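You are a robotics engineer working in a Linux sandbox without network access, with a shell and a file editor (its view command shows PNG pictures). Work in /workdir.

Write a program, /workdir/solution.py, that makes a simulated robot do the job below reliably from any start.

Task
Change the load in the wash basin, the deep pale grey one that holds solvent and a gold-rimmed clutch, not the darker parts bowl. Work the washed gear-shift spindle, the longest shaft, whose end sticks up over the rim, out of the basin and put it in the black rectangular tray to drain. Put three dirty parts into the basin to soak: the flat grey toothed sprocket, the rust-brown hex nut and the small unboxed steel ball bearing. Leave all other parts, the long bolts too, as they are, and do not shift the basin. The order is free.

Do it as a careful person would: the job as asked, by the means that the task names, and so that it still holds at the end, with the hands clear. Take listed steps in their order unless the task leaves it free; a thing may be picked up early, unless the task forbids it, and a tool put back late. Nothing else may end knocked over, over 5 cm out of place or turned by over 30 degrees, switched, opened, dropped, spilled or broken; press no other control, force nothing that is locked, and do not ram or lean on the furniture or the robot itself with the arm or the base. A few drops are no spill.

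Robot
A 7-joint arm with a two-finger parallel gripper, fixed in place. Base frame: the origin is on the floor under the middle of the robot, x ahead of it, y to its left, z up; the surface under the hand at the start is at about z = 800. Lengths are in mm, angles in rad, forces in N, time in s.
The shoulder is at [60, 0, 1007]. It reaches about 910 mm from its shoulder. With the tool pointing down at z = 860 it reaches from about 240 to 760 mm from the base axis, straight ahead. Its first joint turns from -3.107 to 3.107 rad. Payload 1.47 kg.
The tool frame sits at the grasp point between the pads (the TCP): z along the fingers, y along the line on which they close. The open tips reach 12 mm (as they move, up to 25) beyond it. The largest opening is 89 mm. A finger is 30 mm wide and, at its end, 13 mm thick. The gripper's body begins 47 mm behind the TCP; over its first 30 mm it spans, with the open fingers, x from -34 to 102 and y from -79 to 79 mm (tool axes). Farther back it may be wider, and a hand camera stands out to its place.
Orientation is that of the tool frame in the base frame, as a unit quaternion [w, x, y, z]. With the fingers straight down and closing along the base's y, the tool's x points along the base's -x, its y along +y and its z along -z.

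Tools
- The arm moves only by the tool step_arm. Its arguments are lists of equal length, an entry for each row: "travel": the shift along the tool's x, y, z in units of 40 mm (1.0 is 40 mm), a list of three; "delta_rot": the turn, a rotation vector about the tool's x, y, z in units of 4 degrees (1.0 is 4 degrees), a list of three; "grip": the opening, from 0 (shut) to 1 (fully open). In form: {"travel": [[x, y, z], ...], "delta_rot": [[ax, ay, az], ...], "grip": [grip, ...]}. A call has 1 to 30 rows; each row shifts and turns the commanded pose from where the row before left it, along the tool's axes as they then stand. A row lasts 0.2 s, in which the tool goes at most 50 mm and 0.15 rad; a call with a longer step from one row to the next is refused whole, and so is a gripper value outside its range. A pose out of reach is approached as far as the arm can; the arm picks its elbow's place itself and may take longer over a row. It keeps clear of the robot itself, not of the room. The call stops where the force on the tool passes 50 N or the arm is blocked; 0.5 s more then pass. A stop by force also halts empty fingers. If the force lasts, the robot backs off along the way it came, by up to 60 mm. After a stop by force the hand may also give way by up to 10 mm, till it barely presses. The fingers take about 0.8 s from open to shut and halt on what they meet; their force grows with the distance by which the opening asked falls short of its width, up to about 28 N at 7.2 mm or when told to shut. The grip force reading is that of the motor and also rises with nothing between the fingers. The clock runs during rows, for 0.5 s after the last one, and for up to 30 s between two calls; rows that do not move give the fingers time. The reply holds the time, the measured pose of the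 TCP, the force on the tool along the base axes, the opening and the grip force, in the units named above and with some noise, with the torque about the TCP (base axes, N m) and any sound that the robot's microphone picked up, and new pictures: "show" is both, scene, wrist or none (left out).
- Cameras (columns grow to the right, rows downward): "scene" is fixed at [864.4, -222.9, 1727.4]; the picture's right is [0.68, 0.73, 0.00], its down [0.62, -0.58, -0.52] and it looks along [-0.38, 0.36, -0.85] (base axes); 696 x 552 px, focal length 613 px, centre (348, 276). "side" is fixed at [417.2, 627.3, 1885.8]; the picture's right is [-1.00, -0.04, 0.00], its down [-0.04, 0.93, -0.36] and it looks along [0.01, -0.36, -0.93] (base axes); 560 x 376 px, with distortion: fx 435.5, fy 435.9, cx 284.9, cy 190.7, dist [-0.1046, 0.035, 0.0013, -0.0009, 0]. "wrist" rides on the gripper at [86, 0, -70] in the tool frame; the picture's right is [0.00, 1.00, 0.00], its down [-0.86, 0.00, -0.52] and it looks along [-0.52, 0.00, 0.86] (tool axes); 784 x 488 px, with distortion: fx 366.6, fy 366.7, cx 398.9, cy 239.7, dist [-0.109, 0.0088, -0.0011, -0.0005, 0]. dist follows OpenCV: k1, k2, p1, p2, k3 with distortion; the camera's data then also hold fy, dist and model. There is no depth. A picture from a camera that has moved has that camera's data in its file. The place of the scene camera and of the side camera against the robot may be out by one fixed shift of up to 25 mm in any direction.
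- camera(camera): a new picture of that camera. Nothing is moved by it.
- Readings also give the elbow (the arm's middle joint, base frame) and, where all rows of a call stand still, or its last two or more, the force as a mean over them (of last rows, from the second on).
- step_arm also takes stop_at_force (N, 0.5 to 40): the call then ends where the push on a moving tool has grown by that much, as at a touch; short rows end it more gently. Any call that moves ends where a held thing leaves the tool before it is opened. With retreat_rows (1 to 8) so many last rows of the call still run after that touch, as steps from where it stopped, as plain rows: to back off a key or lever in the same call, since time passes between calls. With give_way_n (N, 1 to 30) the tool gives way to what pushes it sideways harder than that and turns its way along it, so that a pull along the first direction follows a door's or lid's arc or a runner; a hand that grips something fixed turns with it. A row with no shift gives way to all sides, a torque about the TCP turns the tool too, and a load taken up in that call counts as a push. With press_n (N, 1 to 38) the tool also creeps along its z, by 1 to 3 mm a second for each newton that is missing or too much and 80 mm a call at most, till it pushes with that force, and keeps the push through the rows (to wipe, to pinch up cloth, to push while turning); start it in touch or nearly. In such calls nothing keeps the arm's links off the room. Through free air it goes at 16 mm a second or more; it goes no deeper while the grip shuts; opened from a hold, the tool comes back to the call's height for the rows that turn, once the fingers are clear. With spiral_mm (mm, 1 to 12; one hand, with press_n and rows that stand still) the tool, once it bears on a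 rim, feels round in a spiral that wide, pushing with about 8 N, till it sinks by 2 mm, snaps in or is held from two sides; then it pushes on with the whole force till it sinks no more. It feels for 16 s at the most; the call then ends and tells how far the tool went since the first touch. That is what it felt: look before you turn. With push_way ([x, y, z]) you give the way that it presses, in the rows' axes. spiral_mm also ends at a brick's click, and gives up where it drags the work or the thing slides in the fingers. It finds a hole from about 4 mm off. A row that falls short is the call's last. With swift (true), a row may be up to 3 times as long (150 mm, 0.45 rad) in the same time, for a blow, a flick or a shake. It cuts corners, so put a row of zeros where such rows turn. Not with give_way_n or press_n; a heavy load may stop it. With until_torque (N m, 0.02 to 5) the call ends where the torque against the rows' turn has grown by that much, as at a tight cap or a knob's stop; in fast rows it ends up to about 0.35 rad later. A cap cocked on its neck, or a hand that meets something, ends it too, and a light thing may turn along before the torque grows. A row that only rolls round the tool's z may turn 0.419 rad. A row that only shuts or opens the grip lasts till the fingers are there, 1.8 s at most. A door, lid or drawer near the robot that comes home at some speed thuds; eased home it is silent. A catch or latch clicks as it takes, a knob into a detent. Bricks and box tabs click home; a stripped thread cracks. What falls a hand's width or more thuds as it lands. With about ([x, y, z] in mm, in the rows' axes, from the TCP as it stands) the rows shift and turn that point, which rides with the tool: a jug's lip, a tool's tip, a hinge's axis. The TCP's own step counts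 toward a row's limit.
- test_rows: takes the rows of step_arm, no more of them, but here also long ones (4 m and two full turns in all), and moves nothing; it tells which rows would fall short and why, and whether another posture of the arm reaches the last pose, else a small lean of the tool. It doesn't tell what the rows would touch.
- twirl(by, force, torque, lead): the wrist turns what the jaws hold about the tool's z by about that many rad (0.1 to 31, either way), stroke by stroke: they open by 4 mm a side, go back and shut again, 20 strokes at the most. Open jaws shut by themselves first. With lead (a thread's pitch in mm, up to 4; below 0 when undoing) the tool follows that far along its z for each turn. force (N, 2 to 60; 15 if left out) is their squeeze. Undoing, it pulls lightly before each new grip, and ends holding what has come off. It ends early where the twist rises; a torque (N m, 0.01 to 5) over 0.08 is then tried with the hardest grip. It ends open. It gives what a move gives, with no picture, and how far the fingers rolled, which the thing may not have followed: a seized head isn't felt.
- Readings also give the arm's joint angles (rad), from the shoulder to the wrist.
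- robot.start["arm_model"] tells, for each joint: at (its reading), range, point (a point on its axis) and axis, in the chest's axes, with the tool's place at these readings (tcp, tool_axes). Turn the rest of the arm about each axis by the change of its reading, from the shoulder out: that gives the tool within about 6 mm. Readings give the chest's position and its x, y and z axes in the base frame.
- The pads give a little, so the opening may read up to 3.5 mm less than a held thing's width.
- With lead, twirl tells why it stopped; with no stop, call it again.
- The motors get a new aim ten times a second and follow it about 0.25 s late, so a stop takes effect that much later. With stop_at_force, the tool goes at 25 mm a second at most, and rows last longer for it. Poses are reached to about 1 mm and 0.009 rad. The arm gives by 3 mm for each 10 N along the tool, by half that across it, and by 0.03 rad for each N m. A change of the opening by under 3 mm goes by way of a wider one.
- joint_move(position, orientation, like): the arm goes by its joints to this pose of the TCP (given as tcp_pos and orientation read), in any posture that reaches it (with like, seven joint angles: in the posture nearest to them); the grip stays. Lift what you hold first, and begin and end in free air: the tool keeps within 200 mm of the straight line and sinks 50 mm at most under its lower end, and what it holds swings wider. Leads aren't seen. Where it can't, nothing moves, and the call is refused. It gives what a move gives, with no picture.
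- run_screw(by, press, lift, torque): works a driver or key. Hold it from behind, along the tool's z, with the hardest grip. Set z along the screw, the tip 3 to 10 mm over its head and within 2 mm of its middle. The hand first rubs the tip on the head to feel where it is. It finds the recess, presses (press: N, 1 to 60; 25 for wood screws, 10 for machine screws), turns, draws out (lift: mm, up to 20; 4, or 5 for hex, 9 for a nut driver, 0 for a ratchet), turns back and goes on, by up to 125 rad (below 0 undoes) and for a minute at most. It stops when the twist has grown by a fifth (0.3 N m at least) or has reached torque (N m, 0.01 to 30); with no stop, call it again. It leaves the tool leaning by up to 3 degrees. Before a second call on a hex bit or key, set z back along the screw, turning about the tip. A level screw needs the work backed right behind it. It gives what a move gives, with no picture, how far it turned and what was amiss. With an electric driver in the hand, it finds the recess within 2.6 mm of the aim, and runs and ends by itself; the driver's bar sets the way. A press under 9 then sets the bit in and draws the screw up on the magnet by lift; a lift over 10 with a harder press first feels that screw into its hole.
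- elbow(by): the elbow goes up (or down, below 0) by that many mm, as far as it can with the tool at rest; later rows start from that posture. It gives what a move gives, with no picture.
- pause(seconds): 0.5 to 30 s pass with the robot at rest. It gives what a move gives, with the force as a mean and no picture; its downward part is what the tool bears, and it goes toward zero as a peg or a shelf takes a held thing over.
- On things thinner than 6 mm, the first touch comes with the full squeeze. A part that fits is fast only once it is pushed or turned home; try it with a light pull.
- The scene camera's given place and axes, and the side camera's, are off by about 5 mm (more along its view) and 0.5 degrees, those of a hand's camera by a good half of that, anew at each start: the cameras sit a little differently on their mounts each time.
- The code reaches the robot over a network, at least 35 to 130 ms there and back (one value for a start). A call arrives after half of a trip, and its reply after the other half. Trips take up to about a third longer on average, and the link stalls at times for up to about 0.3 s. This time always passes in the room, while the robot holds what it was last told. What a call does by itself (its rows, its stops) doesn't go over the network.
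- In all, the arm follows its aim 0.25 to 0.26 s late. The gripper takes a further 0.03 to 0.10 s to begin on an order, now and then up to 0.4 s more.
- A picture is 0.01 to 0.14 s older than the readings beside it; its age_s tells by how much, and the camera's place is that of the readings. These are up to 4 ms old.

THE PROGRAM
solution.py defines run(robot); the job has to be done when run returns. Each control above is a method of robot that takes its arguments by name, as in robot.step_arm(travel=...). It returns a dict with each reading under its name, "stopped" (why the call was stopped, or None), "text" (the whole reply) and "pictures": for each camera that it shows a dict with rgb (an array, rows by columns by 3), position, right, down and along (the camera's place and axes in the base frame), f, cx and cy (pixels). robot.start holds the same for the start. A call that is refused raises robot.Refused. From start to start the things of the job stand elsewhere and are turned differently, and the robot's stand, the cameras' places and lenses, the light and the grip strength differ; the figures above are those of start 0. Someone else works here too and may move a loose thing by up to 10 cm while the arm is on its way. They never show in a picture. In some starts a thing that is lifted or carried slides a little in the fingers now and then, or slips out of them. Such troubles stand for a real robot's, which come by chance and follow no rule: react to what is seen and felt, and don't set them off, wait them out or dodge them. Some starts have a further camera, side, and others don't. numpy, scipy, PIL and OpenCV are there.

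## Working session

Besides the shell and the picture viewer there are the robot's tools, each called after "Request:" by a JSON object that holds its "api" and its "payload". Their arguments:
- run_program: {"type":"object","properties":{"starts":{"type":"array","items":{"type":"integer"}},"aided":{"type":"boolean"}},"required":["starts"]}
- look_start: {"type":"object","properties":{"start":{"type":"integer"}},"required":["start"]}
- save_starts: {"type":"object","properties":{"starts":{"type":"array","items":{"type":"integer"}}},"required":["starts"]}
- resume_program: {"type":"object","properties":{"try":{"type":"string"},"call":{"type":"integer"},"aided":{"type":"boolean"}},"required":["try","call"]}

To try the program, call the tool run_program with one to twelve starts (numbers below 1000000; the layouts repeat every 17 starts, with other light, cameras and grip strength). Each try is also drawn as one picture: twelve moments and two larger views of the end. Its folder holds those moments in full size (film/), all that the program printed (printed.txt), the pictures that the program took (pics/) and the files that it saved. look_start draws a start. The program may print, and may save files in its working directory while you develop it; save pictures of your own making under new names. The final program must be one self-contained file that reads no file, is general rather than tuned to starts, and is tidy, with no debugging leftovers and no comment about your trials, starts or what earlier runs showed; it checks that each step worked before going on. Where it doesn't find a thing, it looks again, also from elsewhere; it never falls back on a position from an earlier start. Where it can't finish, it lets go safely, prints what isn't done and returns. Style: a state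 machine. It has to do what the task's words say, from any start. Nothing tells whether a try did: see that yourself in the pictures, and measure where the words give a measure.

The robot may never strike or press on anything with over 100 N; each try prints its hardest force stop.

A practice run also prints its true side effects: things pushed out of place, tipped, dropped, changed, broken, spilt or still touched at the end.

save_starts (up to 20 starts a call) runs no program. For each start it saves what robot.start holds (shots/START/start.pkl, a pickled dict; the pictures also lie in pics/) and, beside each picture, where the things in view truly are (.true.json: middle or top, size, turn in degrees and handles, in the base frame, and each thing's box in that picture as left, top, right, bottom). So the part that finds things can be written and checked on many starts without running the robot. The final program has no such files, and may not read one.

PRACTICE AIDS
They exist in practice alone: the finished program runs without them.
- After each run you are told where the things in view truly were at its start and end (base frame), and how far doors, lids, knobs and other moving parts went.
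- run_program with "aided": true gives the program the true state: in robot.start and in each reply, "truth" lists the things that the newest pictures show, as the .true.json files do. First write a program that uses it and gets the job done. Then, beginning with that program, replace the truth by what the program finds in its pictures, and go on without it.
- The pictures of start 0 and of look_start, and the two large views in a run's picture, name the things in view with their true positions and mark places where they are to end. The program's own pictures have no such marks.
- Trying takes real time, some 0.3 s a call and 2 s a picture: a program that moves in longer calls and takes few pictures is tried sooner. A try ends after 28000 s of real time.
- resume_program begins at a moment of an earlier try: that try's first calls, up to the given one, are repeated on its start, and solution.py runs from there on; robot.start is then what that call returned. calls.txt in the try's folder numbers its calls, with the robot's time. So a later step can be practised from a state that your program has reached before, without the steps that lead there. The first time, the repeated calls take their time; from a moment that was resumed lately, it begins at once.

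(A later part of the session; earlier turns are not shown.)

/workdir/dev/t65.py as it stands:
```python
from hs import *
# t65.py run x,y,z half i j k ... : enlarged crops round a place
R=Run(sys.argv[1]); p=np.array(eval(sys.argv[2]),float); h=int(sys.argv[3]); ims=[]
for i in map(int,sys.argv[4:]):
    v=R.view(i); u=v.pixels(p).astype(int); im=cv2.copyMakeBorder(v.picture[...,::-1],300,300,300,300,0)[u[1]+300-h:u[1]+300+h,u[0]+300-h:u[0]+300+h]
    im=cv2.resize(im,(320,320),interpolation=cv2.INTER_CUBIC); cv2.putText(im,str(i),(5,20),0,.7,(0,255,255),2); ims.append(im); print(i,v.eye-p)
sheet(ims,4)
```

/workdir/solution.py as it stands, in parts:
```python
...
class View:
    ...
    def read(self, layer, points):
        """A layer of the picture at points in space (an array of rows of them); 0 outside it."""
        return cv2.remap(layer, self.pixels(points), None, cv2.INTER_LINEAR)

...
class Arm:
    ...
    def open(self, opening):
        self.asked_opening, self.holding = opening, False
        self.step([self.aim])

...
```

Request:
{"api": "run_program", "payload": {"starts": [69,70,71,72,73,74,75,76,77,78,96,97]}}

```text
start 69: the program ran to its end; ended at 1254 s after 569 calls; force stops 0; side effects: none; picture: runs/029_start69/film.png
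truly, at the start (base frame, mm): gear-shift spindle middle [842.0, 155.0, 847.0], turned 50.0 degrees; drain tray middle [492.0, 300.0, 833.0], turned 180.0 degrees; front sprocket middle [451.0, 254.0, 812.0], turned -178.0 degrees; wash basin middle [804.0, 156.0, 846.0], turned 90.0 degrees; rusty nut middle [444.0, 170.0, 814.0], turned -178.0 degrees; worn ball bearing middle [316.0, 21.0, 804.0], turned -146.0 degrees; long flange bolt middle [502.0, 246.0, 816.0], turned -51.0 degrees; long flange bolt middle [417.0, 334.0, 811.0], turned -110.0 degrees; worn ball bearing inner race middle [316.0, 21.0, 804.0], turned to 0.0 degrees (shut 0.0, open 360.0); sprocket cover middle [468.0, 1.0, 825.0], turned 90.0 degrees; long flange bolt middle [433.0, 411.0, 812.0], turned -92.0 degrees; rubber mallet middle [260.0, 320.0, 829.0], turned 94.0 degrees; long flange bolt middle [562.0, 347.0, 820.0], turned -156.0 degrees; kick-start lever boss middle [634.0, 114.0, 811.0], turned to -0.0 degrees (shut 0.0, open -95.0)
truly, at the end (base frame, mm): gear-shift spindle middle [525.0, 334.0, 817.0], turned 113.0 degrees; drain tray middle [493.0, 301.0, 833.0], turned 180.0 degrees; front sprocket middle [775.0, 108.0, 809.0], turned -113.0 degrees; wash basin middle [804.0, 156.0, 846.0], turned 90.0 degrees; rusty nut middle [818.0, 128.0, 810.0], turned 5.0 degrees; worn ball bearing middle [807.0, 196.0, 820.0], turned -44.0 degrees; sprocket cover middle [468.0, 1.0, 825.0], turned 90.0 degrees; clutch cover middle [510.0, -252.0, 842.0], turned 90.0 degrees; long flange bolt middle [502.0, 247.0, 818.0], turned -51.0 degrees; kick-start lever boss middle [634.0, 114.0, 811.0], turned to -0.0 degrees (shut 0.0, open -95.0); kick-start lever middle [647.0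, 1.0, 815.0], turned 90.0 degrees; flat screwdriver middle [225.0, -200.0, 815.0], turned 92.0 degrees
truly, parts that move: worn ball bearing inner race turns from 0 (shut) to 360 (open) degrees: 0 at the start, -2.2 to 0 on the way, -2.2 at the end; kick-start lever boss turns from 0 (shut) to -95 (open) degrees: -0 at the start, -0 to -0 on the way, -0 at the end; caliper slider slides from 0 (shut) to 150 (open) mm: -0 at the start, -0 to -0 on the way, -0 at the end; bearing box lid turns from 0 (shut) to 150 (open) degrees: -0 at the start, -0 to -0 on the way, -0 at the end; degreaser bottle trigger turns from 0 (shut) to 20 (open) degrees: -0 at the start, -0 to -0 on the way, -0 at the end; bearing box lid turns from 0 (shut) to 150 (open) degrees: -0 at the start, -0 to -0 on the way, -0 at the end; bearing box lid turns from 0 (shut) to 150 (open) degrees: -0 at the start, -0 to -0 on the way, -0 at the end; tester contact finger turns from 0 (shut) to 110 (open) degrees: 110 at the start, 110 to 110 on the way, 110 at the end
Not done: the ball bearing was not seen to end in the basin.

start 70: the program ran to its end; ended at 599 s after 266 calls; force stops 0; side effects: none; picture: runs/029_start70/film.png
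truly, at the start (base frame, mm): gear-shift spindle middle [842.0, 155.0, 847.0], turned 50.0 degrees; drain tray middle [492.0, 300.0, 833.0], turned 180.0 degrees; front sprocket middle [451.0, 254.0, 812.0], turned -178.0 degrees; wash basin middle [804.0, 156.0, 846.0], turned 90.0 degrees; rusty nut middle [444.0, 170.0, 814.0], turned -178.0 degrees; worn ball bearing middle [215.0, 104.0, 804.0], turned -10.0 degrees; sprocket cover middle [468.0, 1.0, 825.0], turned 90.0 degrees; worn ball bearing inner race middle [215.0, 104.0, 804.0], turned to 0.0 degrees (shut 0.0, open 360.0); long flange bolt middle [502.0, 246.0, 816.0], turned -51.0 degrees; kick-start lever boss middle [634.0, 114.0, 811.0], turned to -0.0 degrees (shut 0.0, open -95.0); clutch cover middle [510.0, -252.0, 842.0], turned 90.0 degrees; long flange bolt middle [417.0, 334.0, 811.0], turned -110.0 degrees; kick-start lever middle [647.0, 1.0, 815.0], turned 90.0 degrees
truly, at the end (base frame, mm): gear-shift spindle middle [506.0, 315.0, 817.0], turned 118.0 degrees; drain tray middle [493.0, 300.0, 833.0], turned 180.0 degrees; front sprocket middle [794.0, 102.0, 808.0], turned -23.0 degrees; wash basin middle [804.0, 156.0, 846.0], turned 90.0 degrees; rusty nut middle [845.0, 156.0, 810.0], turned 52.0 degrees; worn ball bearing middle [739.0, 129.0, 808.0], turned 4.0 degrees; sprocket cover middle [468.0, 1.0, 825.0], turned 90.0 degrees; clutch cover middle [510.0, -252.0, 842.0], turned 90.0 degrees; long flange bolt middle [502.0, 247.0, 818.0], turned -51.0 degrees; kick-start lever boss middle [634.0, 114.0, 811.0], turned to 0.0 degrees (shut 0.0, open -95.0); kick-start lever middle [646.0, 1.0, 815.0], turned 90.0 degrees; flat screwdriver middle [225.0, -200.0,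 815.0], turned 92.0 degrees
truly, parts that move: worn ball bearing inner race turns from 0 (shut) to 360 (open) degrees: 0 at the start, 0 to 0 on the way, 0 at the end; kick-start lever boss turns from 0 (shut) to -95 (open) degrees: -0 at the start, -0 to -0 on the way, 0 at the end; caliper slider slides from 0 (shut) to 150 (open) mm: -0 at the start, -0 to -0 on the way, -0 at the end; degreaser bottle trigger turns from 0 (shut) to 20 (open) degrees: -0 at the start, -0 to -0 on the way, -0 at the end; bearing box lid turns from 0 (shut) to 150 (open) degrees: -0 at the start, -0 to -0 on the way, -0 at the end; bearing box lid turns from 0 (shut) to 150 (open) degrees: -0 at the start, -0 to -0 on the way, -0 at the end; bearing box lid turns from 0 (shut) to 150 (open) degrees: -0 at the start, -0 to -0 on the way, -0 at the end

start 71: the program ran to its end; ended at 407 s after 192 calls; force stops 0; side effects: none; picture: runs/029_start71/film.png
truly, at the start (base frame, mm): gear-shift spindle middle [842.0, 205.0, 847.0], turned 50.0 degrees; drain tray middle [492.0, 350.0, 833.0], turned 180.0 degrees; front sprocket middle [451.0, 304.0, 812.0], turned -178.0 degrees; wash basin middle [804.0, 206.0, 846.0], turned 90.0 degrees; rusty nut middle [444.0, 220.0, 814.0], turned -178.0 degrees; worn ball bearing middle [221.0, 54.0, 804.0], turned 19.0 degrees; worn ball bearing inner race middle [221.0, 54.0, 804.0], turned to 0.0 degrees (shut 0.0, open 360.0); sprocket cover middle [468.0, 51.0, 825.0], turned 90.0 degrees; long flange bolt middle [502.0, 296.0, 816.0], turned -51.0 degrees; flat screwdriver middle [225.0, -150.0, 815.0], turned 92.0 degrees
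truly, at the end (base frame, mm): gear-shift spindle middle [528.0, 380.0, 817.0], turned 113.0 degrees; drain tray middle [493.0, 351.0, 833.0], turned 180.0 degrees; front sprocket middle [779.0, 168.0, 809.0], turned -109.0 degrees; wash basin middle [804.0, 206.0, 846.0], turned 90.0 degrees; rusty nut middle [728.0, 192.0, 810.0], turned 115.0 degrees; worn ball bearing middle [854.0, 227.0, 813.0], turned -13.0 degrees; sprocket cover middle [468.0, 51.0, 825.0], turned 90.0 degrees; clutch cover middle [510.0, -202.0, 842.0], turned 90.0 degrees; flat screwdriver middle [225.0, -150.0, 815.0], turned 92.0 degrees; kick-start lever middle [647.0, 51.0, 815.0], turned 90.0 degrees; kick-start lever boss middle [634.0, 164.0, 811.0], turned to -0.0 degrees (shut 0.0, open -95.0); long flange bolt middle [502.0, 297.0, 818.0], turned -51.0 degrees
truly, parts that move: worn ball bearing inner race turns from 0 (shut) to 360 (open) degrees: 0 at the start, 0 to 0 on the way, 0 at the end; kick-start lever boss turns from 0 (shut) to -95 (open) degrees: -0 at the start, -0 to -0 on the way, -0 at the end; degreaser bottle trigger turns from 0 (shut) to 20 (open) degrees: -0 at the start, -0 to -0 on the way, -0 at the end; caliper slider slides from 0 (shut) to 150 (open) mm: -0 at the start, -0 to -0 on the way, -0 at the end; bearing box lid turns from 0 (shut) to 150 (open) degrees: -0 at the start, -0 to -0 on the way, -0 at the end; bearing box lid turns from 0 (shut) to 150 (open) degrees: -0 at the start, -0 to -0 on the way, -0 at the end; bearing box lid turns from 0 (shut) to 150 (open) degrees: -0 at the start, -0 to -0 on the way, -0 at the end

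start 72: the program ran to its end; ended at 536 s after 235 calls; force stops 0; side effects: none; picture: runs/029_start72/film.png
truly, at the start (base frame, mm): gear-shift spindle middle [842.0, 255.0, 847.0], turned 50.0 degrees; drain tray middle [492.0, 400.0, 833.0], turned 180.0 degrees; front sprocket middle [451.0, 353.0, 812.0], turned -178.0 degrees; wash basin middle [804.0, 255.0, 846.0], turned 90.0 degrees; rusty nut middle [445.0, 269.0, 814.0], turned -178.0 degrees; worn ball bearing middle [319.0, 193.0, 804.0], turned 78.0 degrees; rubber mallet middle [260.0, 420.0, 829.0], turned 94.0 degrees; worn ball bearing inner race middle [319.0, 193.0, 804.0], turned to 0.0 degrees (shut 0.0, open 360.0); long flange bolt middle [417.0, 434.0, 811.0], turned -110.0 degrees
truly, at the end (base frame, mm): gear-shift spindle middle [500.0, 410.0, 817.0], turned 118.0 degrees; drain tray middle [493.0, 400.0, 833.0], turned 180.0 degrees; front sprocket middle [768.0, 211.0, 809.0], turned -94.0 degrees; wash basin middle [804.0, 255.0, 846.0], turned 90.0 degrees; rusty nut middle [858.0, 270.0, 810.0], turned 89.0 degrees; worn ball bearing middle [815.0, 224.0, 808.0], turned 179.0 degrees; sprocket cover middle [468.0, 100.0, 825.0], turned 90.0 degrees; clutch cover middle [510.0, -152.0, 842.0], turned 90.0 degrees; flat screwdriver middle [225.0, -100.0, 815.0], turned 92.0 degrees; kick-start lever middle [647.0, 101.0, 815.0], turned 90.0 degrees; oil-filter rotor cover middle [695.0, -207.0, 875.0], turned 93.0 degrees; kick-start lever boss middle [634.0, 214.0, 811.0], turned to 0.0 degrees (shut 0.0, open -95.0)
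truly, parts that move: worn ball bearing inner race turns from 0 (shut) to 360 (open) degrees: 0 at the start, 0 to 0.4 on the way, 0.4 at the end; kick-start lever boss turns from 0 (shut) to -95 (open) degrees: -0 at the start, -0 to -0 on the way, 0 at the end; degreaser bottle trigger turns from 0 (shut) to 20 (open) degrees: -0 at the start, -0 to -0 on the way, -0 at the end; caliper slider slides from 0 (shut) to 150 (open) mm: -0 at the start, -0 to -0 on the way, -0 at the end; bearing box lid turns from 0 (shut) to 150 (open) degrees: -0 at the start, -0 to -0 on the way, -0 at the end; bearing box lid turns from 0 (shut) to 150 (open) degrees: -0 at the start, -0 to -0 on the way, -0 at the end; bearing box lid turns from 0 (shut) to 150 (open) degrees: -0 at the start, -0 to -0 on the way, -0 at the end

start 73: the program ran to its end; ended at 412 s after 192 calls; force stops 0; side effects: none; picture: runs/029_start73/film.png
truly, at the start (base frame, mm): gear-shift spindle middle [842.0, 155.0, 847.0], turned 50.0 degrees; drain tray middle [492.0, 300.0, 833.0], turned 180.0 degrees; front sprocket middle [451.0, 253.0, 812.0], turned -178.0 degrees; wash basin middle [804.0, 155.0, 846.0], turned 90.0 degrees; rusty nut middle [445.0, 169.0, 814.0], turned -178.0 degrees; worn ball bearing middle [309.0, 49.0, 804.0], turned 173.0 degrees; sprocket cover middle [468.0, 0.0, 825.0], turned 90.0 degrees; worn ball bearing inner race middle [309.0, 49.0, 804.0], turned to 0.0 degrees (shut 0.0, open 360.0); clutch cover middle [510.0, -252.0, 842.0], turned 90.0 degrees; flat screwdriver middle [225.0, -200.0, 815.0], turned 92.0 degrees
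truly, at the end (base frame, mm): gear-shift spindle middle [524.0, 329.0, 817.0], turned 114.0 degrees; drain tray middle [493.0, 300.0, 833.0], turned 180.0 degrees; front sprocket middle [784.0, 115.0, 809.0], turned -113.0 degrees; wash basin middle [804.0, 155.0, 846.0], turned 90.0 degrees; rusty nut middle [731.0, 138.0, 810.0], turned 111.0 degrees; worn ball bearing middle [855.0, 177.0, 812.0], turned 161.0 degrees; sprocket cover middle [468.0, 0.0, 825.0], turned 90.0 degrees; clutch cover middle [510.0, -252.0, 842.0], turned 90.0 degrees; long flange bolt middle [503.0, 247.0, 818.0], turned -51.0 degrees; kick-start lever boss middle [634.0, 114.0, 811.0], turned to -0.0 degrees (shut 0.0, open -95.0); kick-start lever middle [647.0, 1.0, 815.0], turned 90.0 degrees; flat screwdriver middle [225.0, -200.0, 815.0], turned 92.0 degrees
truly, parts that move: worn ball bearing inner race turns from 0 (shut) to 360 (open) degrees: 0 at the start, 0 to 0 on the way, 0 at the end; kick-start lever boss turns from 0 (shut) to -95 (open) degrees: -0 at the start, -0 to -0 on the way, -0 at the end; caliper slider slides from 0 (shut) to 150 (open) mm: -0 at the start, -0 to -0 on the way, -0 at the end; degreaser bottle trigger turns from 0 (shut) to 20 (open) degrees: -0 at the start, -0 to -0 on the way, -0 at the end; bearing box lid turns from 0 (shut) to 150 (open) degrees: -0 at the start, -0 to -0 on the way, -0 at the end; bearing box lid turns from 0 (shut) to 150 (open) degrees: -0 at the start, -0 to -0 on the way, -0 at the end; bearing box lid turns from 0 (shut) to 150 (open) degrees: -0 at the start, -0 to -0 on the way, -0 at the end

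start 74: the program ran to its end; ended at 420 s after 192 calls; force stops 0; side effects: none; picture: runs/029_start74/film.png
truly, at the start (base frame, mm): gear-shift spindle middle [842.0, 205.0, 847.0], turned 50.0 degrees; drain tray middle [492.0, 350.0, 833.0], turned 180.0 degrees; front sprocket middle [451.0, 304.0, 812.0], turned -178.0 degrees; wash basin middle [804.0, 206.0, 846.0], turned 90.0 degrees; rusty nut middle [444.0, 220.0, 814.0], turned -178.0 degrees; worn ball bearing middle [222.0, 114.0, 804.0], turned 93.0 degrees; sprocket cover middle [468.0, 51.0, 825.0], turned 90.0 degrees; clutch cover middle [510.0, -202.0, 842.0], turned 90.0 degrees; worn ball bearing inner race middle [222.0, 114.0, 804.0], turned to 0.0 degrees (shut 0.0, open 360.0); flat screwdriver middle [225.0, -150.0, 815.0], turned 92.0 degrees
truly, at the end (base frame, mm): gear-shift spindle middle [525.0, 382.0, 817.0], turned 113.0 degrees; drain tray middle [493.0, 351.0, 833.0], turned 180.0 degrees; front sprocket middle [772.0, 157.0, 809.0], turned -106.0 degrees; wash basin middle [804.0, 206.0, 846.0], turned 90.0 degrees; rusty nut middle [728.0, 193.0, 810.0], turned 101.0 degrees; worn ball bearing middle [848.0, 224.0, 808.0], turned 100.0 degrees; sprocket cover middle [468.0, 51.0, 825.0], turned 90.0 degrees; clutch cover middle [510.0, -202.0, 842.0], turned 90.0 degrees; flat screwdriver middle [225.0, -150.0, 815.0], turned 92.0 degrees; kick-start lever middle [647.0, 51.0, 815.0], turned 90.0 degrees; kick-start lever boss middle [634.0, 164.0, 811.0], turned to 0.0 degrees (shut 0.0, open -95.0); long flange bolt middle [502.0, 297.0, 818.0], turned -51.0 degrees
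truly, parts that move: worn ball bearing inner race turns from 0 (shut) to 360 (open) degrees: 0 at the start, 0 to 0 on the way, 0 at the end; kick-start lever boss turns from 0 (shut) to -95 (open) degrees: -0 at the start, -0 to -0 on the way, 0 at the end; bearing box lid turns from 0 (shut) to 150 (open) degrees: -0 at the start, -0 to -0 on the way, -0 at the end; degreaser bottle trigger turns from 0 (shut) to 20 (open) degrees: -0 at the start, -0 to -0 on the way, -0 at the end; caliper slider slides from 0 (shut) to 150 (open) mm: -0 at the start, -0 to -0 on the way, -0 at the end; bearing box lid turns from 0 (shut) to 150 (open) degrees: -0 at the start, -0 to -0 on the way, -0 at the end; bearing box lid turns from 0 (shut) to 150 (open) degrees: -0 at the start, -0 to -0 on the way, -0 at the end

start 75: the program ran to its end; ended at 404 s after 192 calls; force stops 0; side effects: none; picture: runs/029_start75/film.png
truly, at the start (base frame, mm): gear-shift spindle middle [842.0, 205.0, 847.0], turned 50.0 degrees; drain tray middle [492.0, 350.0, 833.0], turned 180.0 degrees; front sprocket middle [451.0, 304.0, 812.0], turned -178.0 degrees; wash basin middle [804.0, 206.0, 846.0], turned 90.0 degrees; rusty nut middle [444.0, 220.0, 814.0], turned -178.0 degrees; worn ball bearing middle [241.0, 122.0, 804.0], turned 28.0 degrees; sprocket cover middle [468.0, 51.0, 825.0], turned 90.0 degrees; worn ball bearing inner race middle [241.0, 122.0, 804.0], turned to 0.0 degrees (shut 0.0, open 360.0); long flange bolt middle [502.0, 296.0, 816.0], turned -51.0 degrees; long flange bolt middle [417.0, 384.0, 811.0], turned -110.0 degrees; kick-start lever boss middle [634.0, 164.0, 811.0], turned to -0.0 degrees (shut 0.0, open -95.0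); kick-start lever middle [647.0, 51.0, 815.0], turned 90.0 degrees; clutch cover middle [510.0, -202.0, 842.0], turned 90.0 degrees; long flange bolt middle [562.0, 397.0, 820.0], turned -156.0 degrees; flat screwdriver middle [225.0, -150.0, 815.0], turned 92.0 degrees
truly, at the end (base frame, mm): gear-shift spindle middle [524.0, 380.0, 817.0], turned 113.0 degrees; drain tray middle [493.0, 351.0, 833.0], turned 180.0 degrees; front sprocket middle [779.0, 163.0, 809.0], turned -158.0 degrees; wash basin middle [804.0, 206.0, 846.0], turned 90.0 degrees; rusty nut middle [730.0, 188.0, 810.0], turned 104.0 degrees; worn ball bearing middle [857.0, 228.0, 813.0], turned -12.0 degrees; sprocket cover middle [468.0, 51.0, 825.0], turned 90.0 degrees; clutch cover middle [510.0, -202.0, 842.0], turned 90.0 degrees; flat screwdriver middle [225.0, -150.0, 815.0], turned 92.0 degrees; kick-start lever middle [647.0, 51.0, 815.0], turned 90.0 degrees; kick-start lever boss middle [634.0, 164.0, 811.0], turned to -0.0 degrees (shut 0.0, open -95.0); long flange bolt middle [502.0, 297.0, 818.0], turned -51.0 degrees
truly, parts that move: worn ball bearing inner race turns from 0 (shut) to 360 (open) degrees: 0 at the start, 0 to 0 on the way, 0 at the end; kick-start lever boss turns from 0 (shut) to -95 (open) degrees: -0 at the start, -0 to -0 on the way, -0 at the end; bearing box lid turns from 0 (shut) to 150 (open) degrees: -0 at the start, -0 to -0 on the way, -0 at the end; bearing box lid turns from 0 (shut) to 150 (open) degrees: -0 at the start, -0 to -0 on the way, -0 at the end; degreaser bottle trigger turns from 0 (shut) to 20 (open) degrees: -0 at the start, -0 to -0 on the way, -0 at the end; caliper slider slides from 0 (shut) to 150 (open) mm: -0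 at the start, -0 to -0 on the way, -0 at the end; bearing box lid turns from 0 (shut) to 150 (open) degrees: -0 at the start, -0 to -0 on the way, -0 at the end

start 76: the program ran to its end; ended at 393 s after 187 calls; force stops 0; side effects: none; picture: runs/029_start76/film.png
truly, at the start (base frame, mm): gear-shift spindle middle [842.0, 255.0, 847.0], turned 50.0 degrees; drain tray middle [492.0, 400.0, 833.0], turned 180.0 degrees; front sprocket middle [451.0, 353.0, 812.0], turned -178.0 degrees; wash basin middle [804.0, 255.0, 846.0], turned 90.0 degrees; rusty nut middle [445.0, 269.0, 814.0], turned -178.0 degrees; worn ball bearing middle [316.0, 59.0, 804.0], turned 58.0 degrees; rubber mallet middle [260.0, 420.0, 829.0], turned 94.0 degrees; long flange bolt middle [417.0, 434.0, 811.0], turned -110.0 degrees; long flange bolt middle [433.0, 511.0, 812.0], turned -92.0 degrees; long flange bolt middle [502.0, 346.0, 816.0], turned -51.0 degrees
truly, at the end (base frame, mm): gear-shift spindle middle [527.0, 429.0, 817.0], turned 114.0 degrees; drain tray middle [493.0, 400.0, 833.0], turned 180.0 degrees; front sprocket middle [777.0, 218.0, 809.0], turned -117.0 degrees; wash basin middle [804.0, 255.0, 846.0], turned 90.0 degrees; rusty nut middle [857.0, 275.0, 810.0], turned 84.0 degrees; worn ball bearing middle [733.0, 238.0, 808.0], turned 56.0 degrees; sprocket cover middle [468.0, 100.0, 825.0], turned 90.0 degrees; clutch cover middle [510.0, -152.0, 842.0], turned 90.0 degrees; flat screwdriver middle [225.0, -100.0, 815.0], turned 92.0 degrees; kick-start lever middle [647.0, 101.0, 815.0], turned 90.0 degrees; oil-filter rotor cover middle [695.0, -207.0, 875.0], turned 93.0 degrees; kick-start lever boss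 middle [634.0, 214.0, 811.0], turned to 0.0 degrees (shut 0.0, open -95.0)
truly, parts that move: worn ball bearing inner race turns from 0 (shut) to 360 (open) degrees: 0 at the start, 0 to 0 on the way, 0 at the end; kick-start lever boss turns from 0 (shut) to -95 (open) degrees: -0 at the start, -0 to -0 on the way, 0 at the end; degreaser bottle trigger turns from 0 (shut) to 20 (open) degrees: -0 at the start, -0 to -0 on the way, -0 at the end; caliper slider slides from 0 (shut) to 150 (open) mm: -0 at the start, -0 to -0 on the way, -0 at the end; bearing box lid turns from 0 (shut) to 150 (open) degrees: -0 at the start, -0 to -0 on the way, -0 at the end; bearing box lid turns from 0 (shut) to 150 (open) degrees: -0 at the start, -0 to -0 on the way, -0 at the end; bearing box lid turns from 0 (shut) to 150 (open) degrees: -0 at the start, -0 to -0 on the way, -0 at the end

start 77: the program ran to its end; ended at 459 s after 214 calls; force stops 0; side effects: none; picture: runs/029_start77/film.png
truly, at the start (base frame, mm): gear-shift spindle middle [842.0, 255.0, 847.0], turned 50.0 degrees; drain tray middle [492.0, 400.0, 833.0], turned 180.0 degrees; front sprocket middle [451.0, 354.0, 812.0], turned -178.0 degrees; wash basin middle [804.0, 256.0, 846.0], turned 90.0 degrees; rusty nut middle [444.0, 270.0, 814.0], turned -178.0 degrees; worn ball bearing middle [222.0, 79.0, 804.0], turned 70.0 degrees; rubber mallet middle [260.0, 420.0, 829.0], turned 94.0 degrees; long flange bolt middle [417.0, 434.0, 811.0], turned -110.0 degrees; long flange bolt middle [433.0, 511.0, 812.0], turned -92.0 degrees; long flange bolt middle [502.0, 346.0, 816.0], turned -51.0 degrees
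truly, at the end (base frame, mm): gear-shift spindle middle [524.0, 432.0, 817.0], turned 113.0 degrees; drain tray middle [493.0, 401.0, 833.0], turned 180.0 degrees; front sprocket middle [777.0, 217.0, 809.0], turned -128.0 degrees; wash basin middle [804.0, 256.0, 846.0], turned 90.0 degrees; rusty nut middle [730.0, 246.0, 810.0], turned 70.0 degrees; worn ball bearing middle [854.0, 274.0, 808.0], turned 54.0 degrees; sprocket cover middle [468.0, 101.0, 825.0], turned 90.0 degrees; clutch cover middle [510.0, -152.0, 842.0], turned 90.0 degrees; flat screwdriver middle [225.0, -100.0, 815.0], turned 92.0 degrees; kick-start lever middle [646.0, 101.0, 815.0], turned 90.0 degrees; oil-filter rotor cover middle [695.0, -207.0, 875.0], turned 93.0 degrees; kick-start lever boss middle [634.0, 214.0, 811.0], turned to -0.0 degrees (shut 0.0, open -95.0)
truly, parts that move: worn ball bearing inner race turns from 0 (shut) to 360 (open) degrees: 0 at the start, 0 to 0 on the way, 0 at the end; kick-start lever boss turns from 0 (shut) to -95 (open) degrees: -0 at the start, -0 to -0 on the way, -0 at the end; degreaser bottle trigger turns from 0 (shut) to 20 (open) degrees: -0 at the start, -0 to -0 on the way, -0 at the end; caliper slider slides from 0 (shut) to 150 (open) mm: -0 at the start, -0 to -0 on the way, -0 at the end; bearing box lid turns from 0 (shut) to 150 (open) degrees: -0 at the start, -0 to -0 on the way, -0 at the end; bearing box lid turns from 0 (shut) to 150 (open) degrees: -0 at the start, -0 to -0 on the way, -0 at the end; bearing box lid turns from 0 (shut) to 150 (open) degrees: -0 at the start, -0 to -0 on the way, -0 at the end

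start 78: the program ran to its end; ended at 618 s after 294 calls; force stops 0; side effects: none; picture: runs/029_start78/film.png
truly, at the start (base frame, mm): gear-shift spindle middle [842.0, 205.0, 847.0], turned 50.0 degrees; drain tray middle [492.0, 350.0, 833.0], turned 180.0 degrees; front sprocket middle [451.0, 304.0, 812.0], turned -178.0 degrees; wash basin middle [804.0, 206.0, 846.0], turned 90.0 degrees; rusty nut middle [444.0, 220.0, 814.0], turned -178.0 degrees; worn ball bearing middle [292.0, 154.0, 804.0], turned -40.0 degrees; clutch cover middle [510.0, -202.0, 842.0], turned 90.0 degrees; oil-filter rotor cover middle [695.0, -257.0, 875.0], turned 93.0 degrees; sprocket cover middle [468.0, 51.0, 825.0], turned 90.0 degrees; oil pump middle [708.0, -179.0, 822.0], turned 40.0 degrees; clutch drum middle [758.0, -258.0, 835.0], turned 91.0 degrees; flat screwdriver middle [225.0, -150.0, 815.0], turned 92.0 degrees; parts bowl middle [751.0, -223.0, 834.0], turned 90.0 degrees
truly, at the end (base frame, mm): gear-shift spindle middle [531.0, 387.0, 817.0], turned 123.0 degrees; drain tray middle [493.0, 351.0, 833.0], turned 180.0 degrees; front sprocket middle [780.0, 167.0, 809.0], turned -99.0 degrees; wash basin middle [804.0, 206.0, 846.0], turned 90.0 degrees; rusty nut middle [729.0, 191.0, 810.0], turned 138.0 degrees; worn ball bearing middle [849.0, 233.0, 813.0], turned -79.0 degrees; sprocket cover middle [468.0, 51.0, 825.0], turned 90.0 degrees; clutch cover middle [510.0, -202.0, 842.0], turned 90.0 degrees; flat screwdriver middle [225.0, -150.0, 815.0], turned 92.0 degrees; kick-start lever middle [647.0, 51.0, 815.0], turned 90.0 degrees; kick-start lever boss middle [634.0, 164.0, 811.0], turned to -0.0 degrees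 (shut 0.0, open -95.0); long flange bolt middle [509.0, 298.0, 818.0], turned -51.0 degrees
truly, parts that move: worn ball bearing inner race turns from 0 (shut) to 360 (open) degrees: 0 at the start, 0 to 0 on the way, 0 at the end; kick-start lever boss turns from 0 (shut) to -95 (open) degrees: -0 at the start, -0 to -0 on the way, -0 at the end; degreaser bottle trigger turns from 0 (shut) to 20 (open) degrees: -0 at the start, -0 to -0 on the way, -0 at the end; caliper slider slides from 0 (shut) to 150 (open) mm: -0 at the start, -0 to -0 on the way, -0 at the end; bearing box lid turns from 0 (shut) to 150 (open) degrees: -0 at the start, -0 to -0 on the way, -0 at the end; bearing box lid turns from 0 (shut) to 150 (open) degrees: -0 at the start, -0 to -0 on the way, -0 at the end; bearing box lid turns from 0 (shut) to 150 (open) degrees: -0 at the start, -0 to -0 on the way, -0 at the end

start 96: the program ran to its end; ended at 415 s after 194 calls; force stops 0; side effects: none; picture: runs/029_start96/film.png
truly, at the start (base frame, mm): gear-shift spindle middle [892.0, 205.0, 847.0], turned 50.0 degrees; drain tray middle [542.0, 350.0, 833.0], turned 180.0 degrees; front sprocket middle [501.0, 304.0, 812.0], turned -178.0 degrees; wash basin middle [854.0, 206.0, 846.0], turned 90.0 degrees; rusty nut middle [494.0, 220.0, 814.0], turned -178.0 degrees; worn ball bearing middle [355.0, 5.0, 804.0], turned 167.0 degrees; sprocket cover middle [518.0, 51.0, 825.0], turned 90.0 degrees; worn ball bearing inner race middle [355.0, 5.0, 804.0], turned to 0.0 degrees (shut 0.0, open 360.0); flat screwdriver middle [275.0, -150.0, 815.0], turned 92.0 degrees; clutch cover middle [560.0, -202.0, 842.0], turned 90.0 degrees; long flange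 bolt middle [552.0, 296.0, 816.0], turned -51.0 degrees; kick-start lever boss middle [684.0, 164.0, 811.0], turned to -0.0 degrees (shut 0.0, open -95.0); kick-start lever middle [697.0, 51.0, 815.0], turned 90.0 degrees; long flange bolt middle [467.0, 384.0, 811.0], turned -110.0 degrees
truly, at the end (base frame, mm): gear-shift spindle middle [577.0, 377.0, 817.0], turned 117.0 degrees; drain tray middle [543.0, 351.0, 833.0], turned 180.0 degrees; front sprocket middle [823.0, 155.0, 809.0], turned -129.0 degrees; wash basin middle [854.0, 206.0, 846.0], turned 90.0 degrees; rusty nut middle [864.0, 184.0, 815.0], turned 26.0 degrees; worn ball bearing middle [786.0, 184.0, 808.0], turned -173.0 degrees; sprocket cover middle [518.0, 51.0, 825.0], turned 90.0 degrees; clutch cover middle [560.0, -202.0, 842.0], turned 90.0 degrees; flat screwdriver middle [275.0, -150.0, 815.0], turned 92.0 degrees; kick-start lever middle [697.0, 51.0, 815.0], turned 90.0 degrees
truly, parts that move: worn ball bearing inner race turns from 0 (shut) to 360 (open) degrees: 0 at the start, 0 to 0 on the way, 0 at the end; kick-start lever boss turns from 0 (shut) to -95 (open) degrees: -0 at the start, -0 to -0 on the way, -0 at the end; degreaser bottle trigger turns from 0 (shut) to 20 (open) degrees: -0 at the start, -0 to -0 on the way, -0 at the end; caliper slider slides from 0 (shut) to 150 (open) mm: -0 at the start, -0 to -0 on the way, -0 at the end; bearing box lid turns from 0 (shut) to 150 (open) degrees: -0 at the start, -0 to -0 on the way, -0 at the end; bearing box lid turns from 0 (shut) to 150 (open) degrees: -0 at the start, -0 to -0 on the way, -0 at the end; bearing box lid turns from 0 (shut) to 150 (open) degrees: -0 at the start, -0 to -0 on the way,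 -0 at the end

start 97: the program ran to its end; ended at 562 s after 257 calls; force stops 0; side effects: none; picture: runs/029_start97/film.png
truly, at the start (base frame, mm): gear-shift spindle middle [842.0, 205.0, 847.0], turned 50.0 degrees; drain tray middle [513.0, 516.0, 829.0], turned 177.0 degrees; front sprocket middle [469.0, 472.0, 811.0], turned 180.0 degrees; wash basin middle [804.0, 206.0, 846.0], turned 90.0 degrees; rusty nut middle [458.0, 388.0, 814.0], turned 180.0 degrees; worn ball bearing middle [285.0, -45.0, 804.0], turned -144.0 degrees; rubber mallet middle [260.0, 370.0, 829.0], turned 94.0 degrees; caliper slider middle [361.0, 571.0, 803.0], slid to 0.1 (shut 0.0, open 150.0); long flange bolt middle [453.0, 549.0, 811.0], turned -102.0 degrees; long flange bolt middle [521.0, 462.0, 813.0], turned -52.0 degrees; vernier caliper middle [370.0, 649.0, 803.0], turned 90.0 degrees; long flange bolt middle [468.0, 629.0, 810.0], turned -87.0 degrees; tester contact finger middle [431.0, 810.0, 973.0], turned to 110.0 degrees (shut 0.0, open 110.0); long flange bolt middle [584.0, 561.0, 812.0], turned -158.0 degrees
truly, at the end (base frame, mm): gear-shift spindle middle [552.0, 546.0, 814.0], turned 109.0 degrees; drain tray middle [513.0, 515.0, 829.0], turned 177.0 degrees; front sprocket middle [776.0, 158.0, 809.0], turned -142.0 degrees; wash basin middle [804.0, 206.0, 846.0], turned 90.0 degrees; rusty nut middle [855.0, 226.0, 810.0], turned 81.0 degrees; worn ball bearing middle [737.0, 181.0, 808.0], turned -102.0 degrees; sprocket cover middle [468.0, 51.0, 825.0], turned 90.0 degrees; clutch cover middle [510.0, -202.0, 842.0], turned 90.0 degrees; flat screwdriver middle [225.0, -150.0, 815.0], turned 92.0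 degrees; kick-start lever middle [646.0, 51.0, 815.0], turned 90.0 degrees; kick-start lever boss middle [633.0, 164.0, 811.0], turned to -0.0 degrees (shut 0.0, open -95.0)
truly, parts that move: caliper slider slides from 0 (shut) to 150 (open) mm: 0.1 at the start, -0 to 0.1 on the way, 0 at the end; tester contact finger turns from 0 (shut) to 110 (open) degrees: 110 at the start, 110 to 110 on the way, 110 at the end; worn ball bearing inner race turns from 0 (shut) to 360 (open) degrees: 0 at the start, 0 to 0 on the way, 0 at the end; kick-start lever boss turns from 0 (shut) to -95 (open) degrees: -0 at the start, -0 to -0 on the way, -0 at the end; degreaser bottle trigger turns from 0 (shut) to 20 (open) degrees: -0 at the start, -0 to -0 on the way, -0 at the end; bearing box lid turns from 0 (shut) to 150 (open) degrees: -0 at the start, -0 to -0 on the way, -0 at the end; bearing box lid turns from 0 (shut) to 150 (open) degrees: -0 at the start, -0 to -0 on the way, -0 at the end; bearing box lid turns from 0 (shut) to 150 (open) degrees: -0 at the start, -0 to -0 on the way, -0 at the end
```

```bash
cd /workdir/dev; python sumy.py 029 | cut -c1-330; grep -n "SLIP\|left the tool\|newcomer\|^RELEASE\|^CHECK_PART\|^CARRY" ../runs/029_start69/log.txt | cut -c1-220 | head -20; grep -n " pic " ../runs/029_start69/log.txt | sed -n '28,42p' | tr '\n' ' '
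```

```text
029_start69 SURVEY G:spin f G:spr h61 f G:bal h41 SLIP@CARRY[847.1,166.0,949.1] thud@CARRY_P f SEARCH_PART f SEARCH_PART f FALLEN SEARCH_PART SURVEY f SEARCH_PART f SEARCH_PART f SEARCH_PART SURVEY f SEARCH_PART f SEARCH_PART f SEARCH_PART SURVEY f SEARCH_PART f SEARCH_PART GIVE_UP f G:hex h32
029_start70 SURVEY G:spin SLIP@LIFT_[844.2,195.2,981.9] G:spin f G:spr h35 SLIP@CARRY[670.4,180.2,940.7] f f G:spr h41 f G:bal h68 SLIP@RELEA[727.4,125.4,919.3] f G:hex h24 SLIP@CARRY[441.8,176.4,938.6] f G:hex h25
029_start71 SURVEY G:spin f G:spr h60 f G:bal h79 f G:hex h63
029_start72 SURVEY G:spin SLIP@LIFT_[847.3,294.2,972.2] G:spin f G:spr h57 touch@RELEASE f G:bal h71 f f G:bal h67 f G:hex h38
029_start73 SURVEY G:spin f G:spr h60 f G:bal h39 f G:hex h65
029_start74 SURVEY G:spin f G:spr h60 f G:bal h49 f G:hex h63
029_start75 SURVEY G:spin f G:spr h63 f G:bal h46 f G:hex h66
029_start76 SURVEY G:spin f G:spr h60 SLIP@CARRY[757.6,193.5,952.7] f G:bal h70 f G:hex h38
029_start77 SURVEY G:spin f G:spr h61 f G:bal h71 f f G:bal h70 f G:hex h62
029_start78 SURVEY G:spin f G:spr h61 SLIP@CARRY[513.1,289.8,933.7] thud@CARRY_P f G:spr h59 f G:spr h64 thud@CARRY_P SLIP@CARRY[435.5,286.7,934.7] f G:spr h59 f G:bal h42 f G:hex h65 SLIP@CARRY[444.2,221.1,937.3] f G:hex h65
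029_start96 SURVEY G:spin f G:spr h61 f G:bal h69 f G:hex h69
029_start97 SURVEY G:spin f G:spr h57 SLIP@CARRY[469.0,471.8,932.9] f G:spr h57 f f G:spr h57 f G:bal h70 f G:hex h31
165:CARRY_PART 208.9 sprocket
173:RELEASE_PART 215.8 sprocket
179:CHECK_PART 223.7 sprocket
192:    newcomer [3.1] (array([774.1 , 108.63, 812.  ]), np.float32(0.48577902)) 
237:CARRY_PART 295.7 ball bearing
241:      . 137 jm 304.0 [847.1, 166.0, 949.1] F [-0.3, 0.1, -0.4] op 0.0 j3 0.161 the held thing left the tool; the commanded pose is now the measured o heard: thud
243:CHECK_PART 304.0 ball bearing
256:    newcomer [2.6] (array([841.1 , 111.63, 820.  ]), np.float32(0.03806004)) 
898:CARRY_PART 1216.1 hex nut
906:RELEASE_PART 1225.3 hex nut
912:CHECK_PART 1234.8 hex nut
925:    newcomer [3.1] (array([818.16, 127.83, 812.  ]), np.float32(0.533173)) 
183:      pic 27 187:      pic 28 191:      pic 29 199:      pic 30 203:      pic 31 207:      pic 32 212:      pic 33 216:      pic 34 226:      pic 35 247:      pic 36 251:      pic 37 255:      pic 38 261:      pic 39 265:      pic 40 271:      pic 41 
```

```bash
cd /workdir/dev; grep -n " pic \|^[A-Z]" ../runs/029_start69/log.txt | sed -n '50,125p' | awk '{if($2=="pic")printf " %s",$3; else printf "\n%s",$1}' | tr '\n' ';'; echo; python t65.py 029_start69 807,196,820 60 27 28 29 4 36 37 38 3
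```

```text
 31 32 33 34;218:GRASP_PART 35;237:CARRY_PART;243:CHECK_PART 36 37 38;257:FIND_PART 39 40;267:SEARCH_PART 41 42 43 44 45;290:FIND_PART;291:SEARCH_PART 46 47 48 49 50;314:FIND_PART 51 52 53 54 55;337:FIND_FALLEN_PART 56 57 58 59 60 61 62 63 64 65 66 67 68 69 70 71;406:SEARCH_PART;407:SURVEY 72 73 74 75 76 77;433:FIND_TRAY 78 79 80;447:FIND_BASIN 81 82 83;462:CHOOSE;464:FIND_PART 84 85 86 87 88 89 90 91
27 [-66.69  33.62 278.79]
28 [-61.32 -62.28 289.87]
29 [   3.61 -130.86  280.04]
4 [ -63.22 -195.47  459.89]
36 [-67.09  33.02 279.29]
37 [-62.42 -62.38 289.07]
38 [   3.2  -130.86  279.84]
3 [-143.35  125.13  459.1 ]
```

View /workdir/dev/a.png

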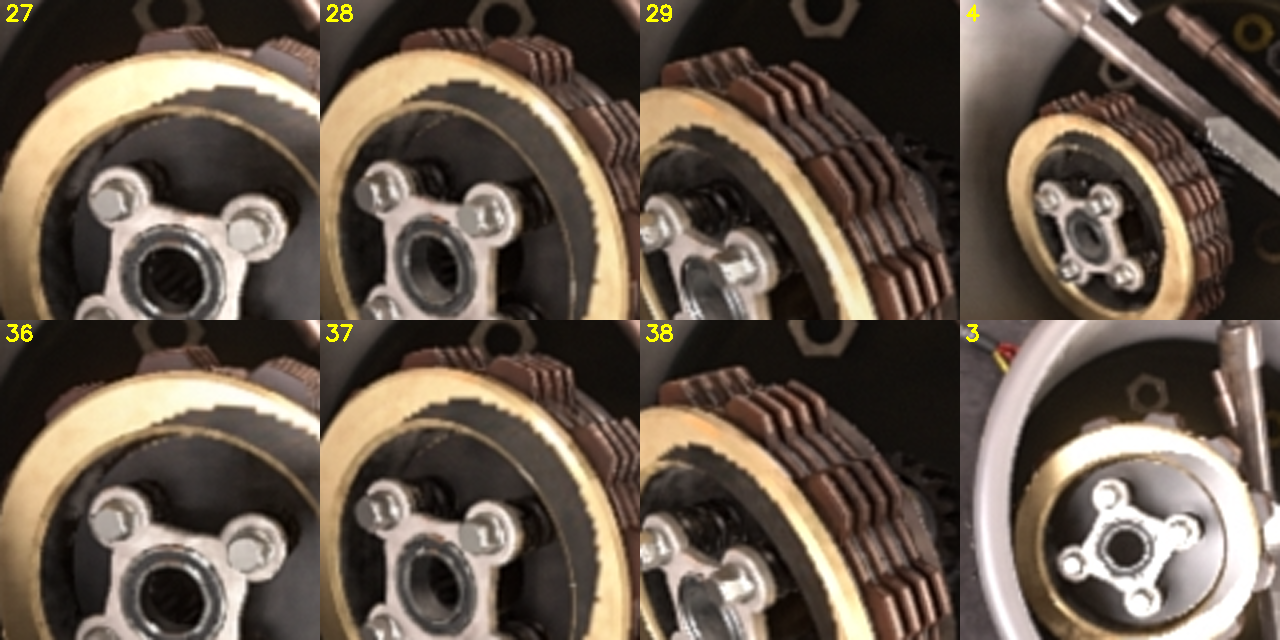

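```bash
cd /workdir/dev; cat build.sh; ./build.sh final; wc /workdir/solution.py; python3 -m pyflakes /workdir/solution.py 2>&1 | head; python3 -c "import ast;ast.parse(open('/workdir/solution.py').read());print('ok')"; grep -n "open(\|np.load\|imread\|imwrite\|truth\|pickle" /workdir/solution.py | head -20
```

```text
#!/bin/bash
cd /workdir/dev
cat src/[a-g]_*.py > /workdir/solution.py
[ "$1" = final ] || cat tail.py $1 >> /workdir/solution.py
python -m pyflakes /workdir/solution.py 2>/dev/null; python -c "import ast;ast.parse(open('/workdir/solution.py').read())"; wc -l /workdir/solution.py
1984 /workdir/solution.py
 1984 11614 97894 /workdir/solution.py
python3.13: No module named pyflakes
ok
1472:    def open(self, opening):
1479:            self.open(opening)
1630:        self.arm.open(opening)
1757:        arm.open(30)
1887:            arm.open(grasp.opening)
1915:        arm.open(self.grasp.width + RELEASE_PLAY)
```

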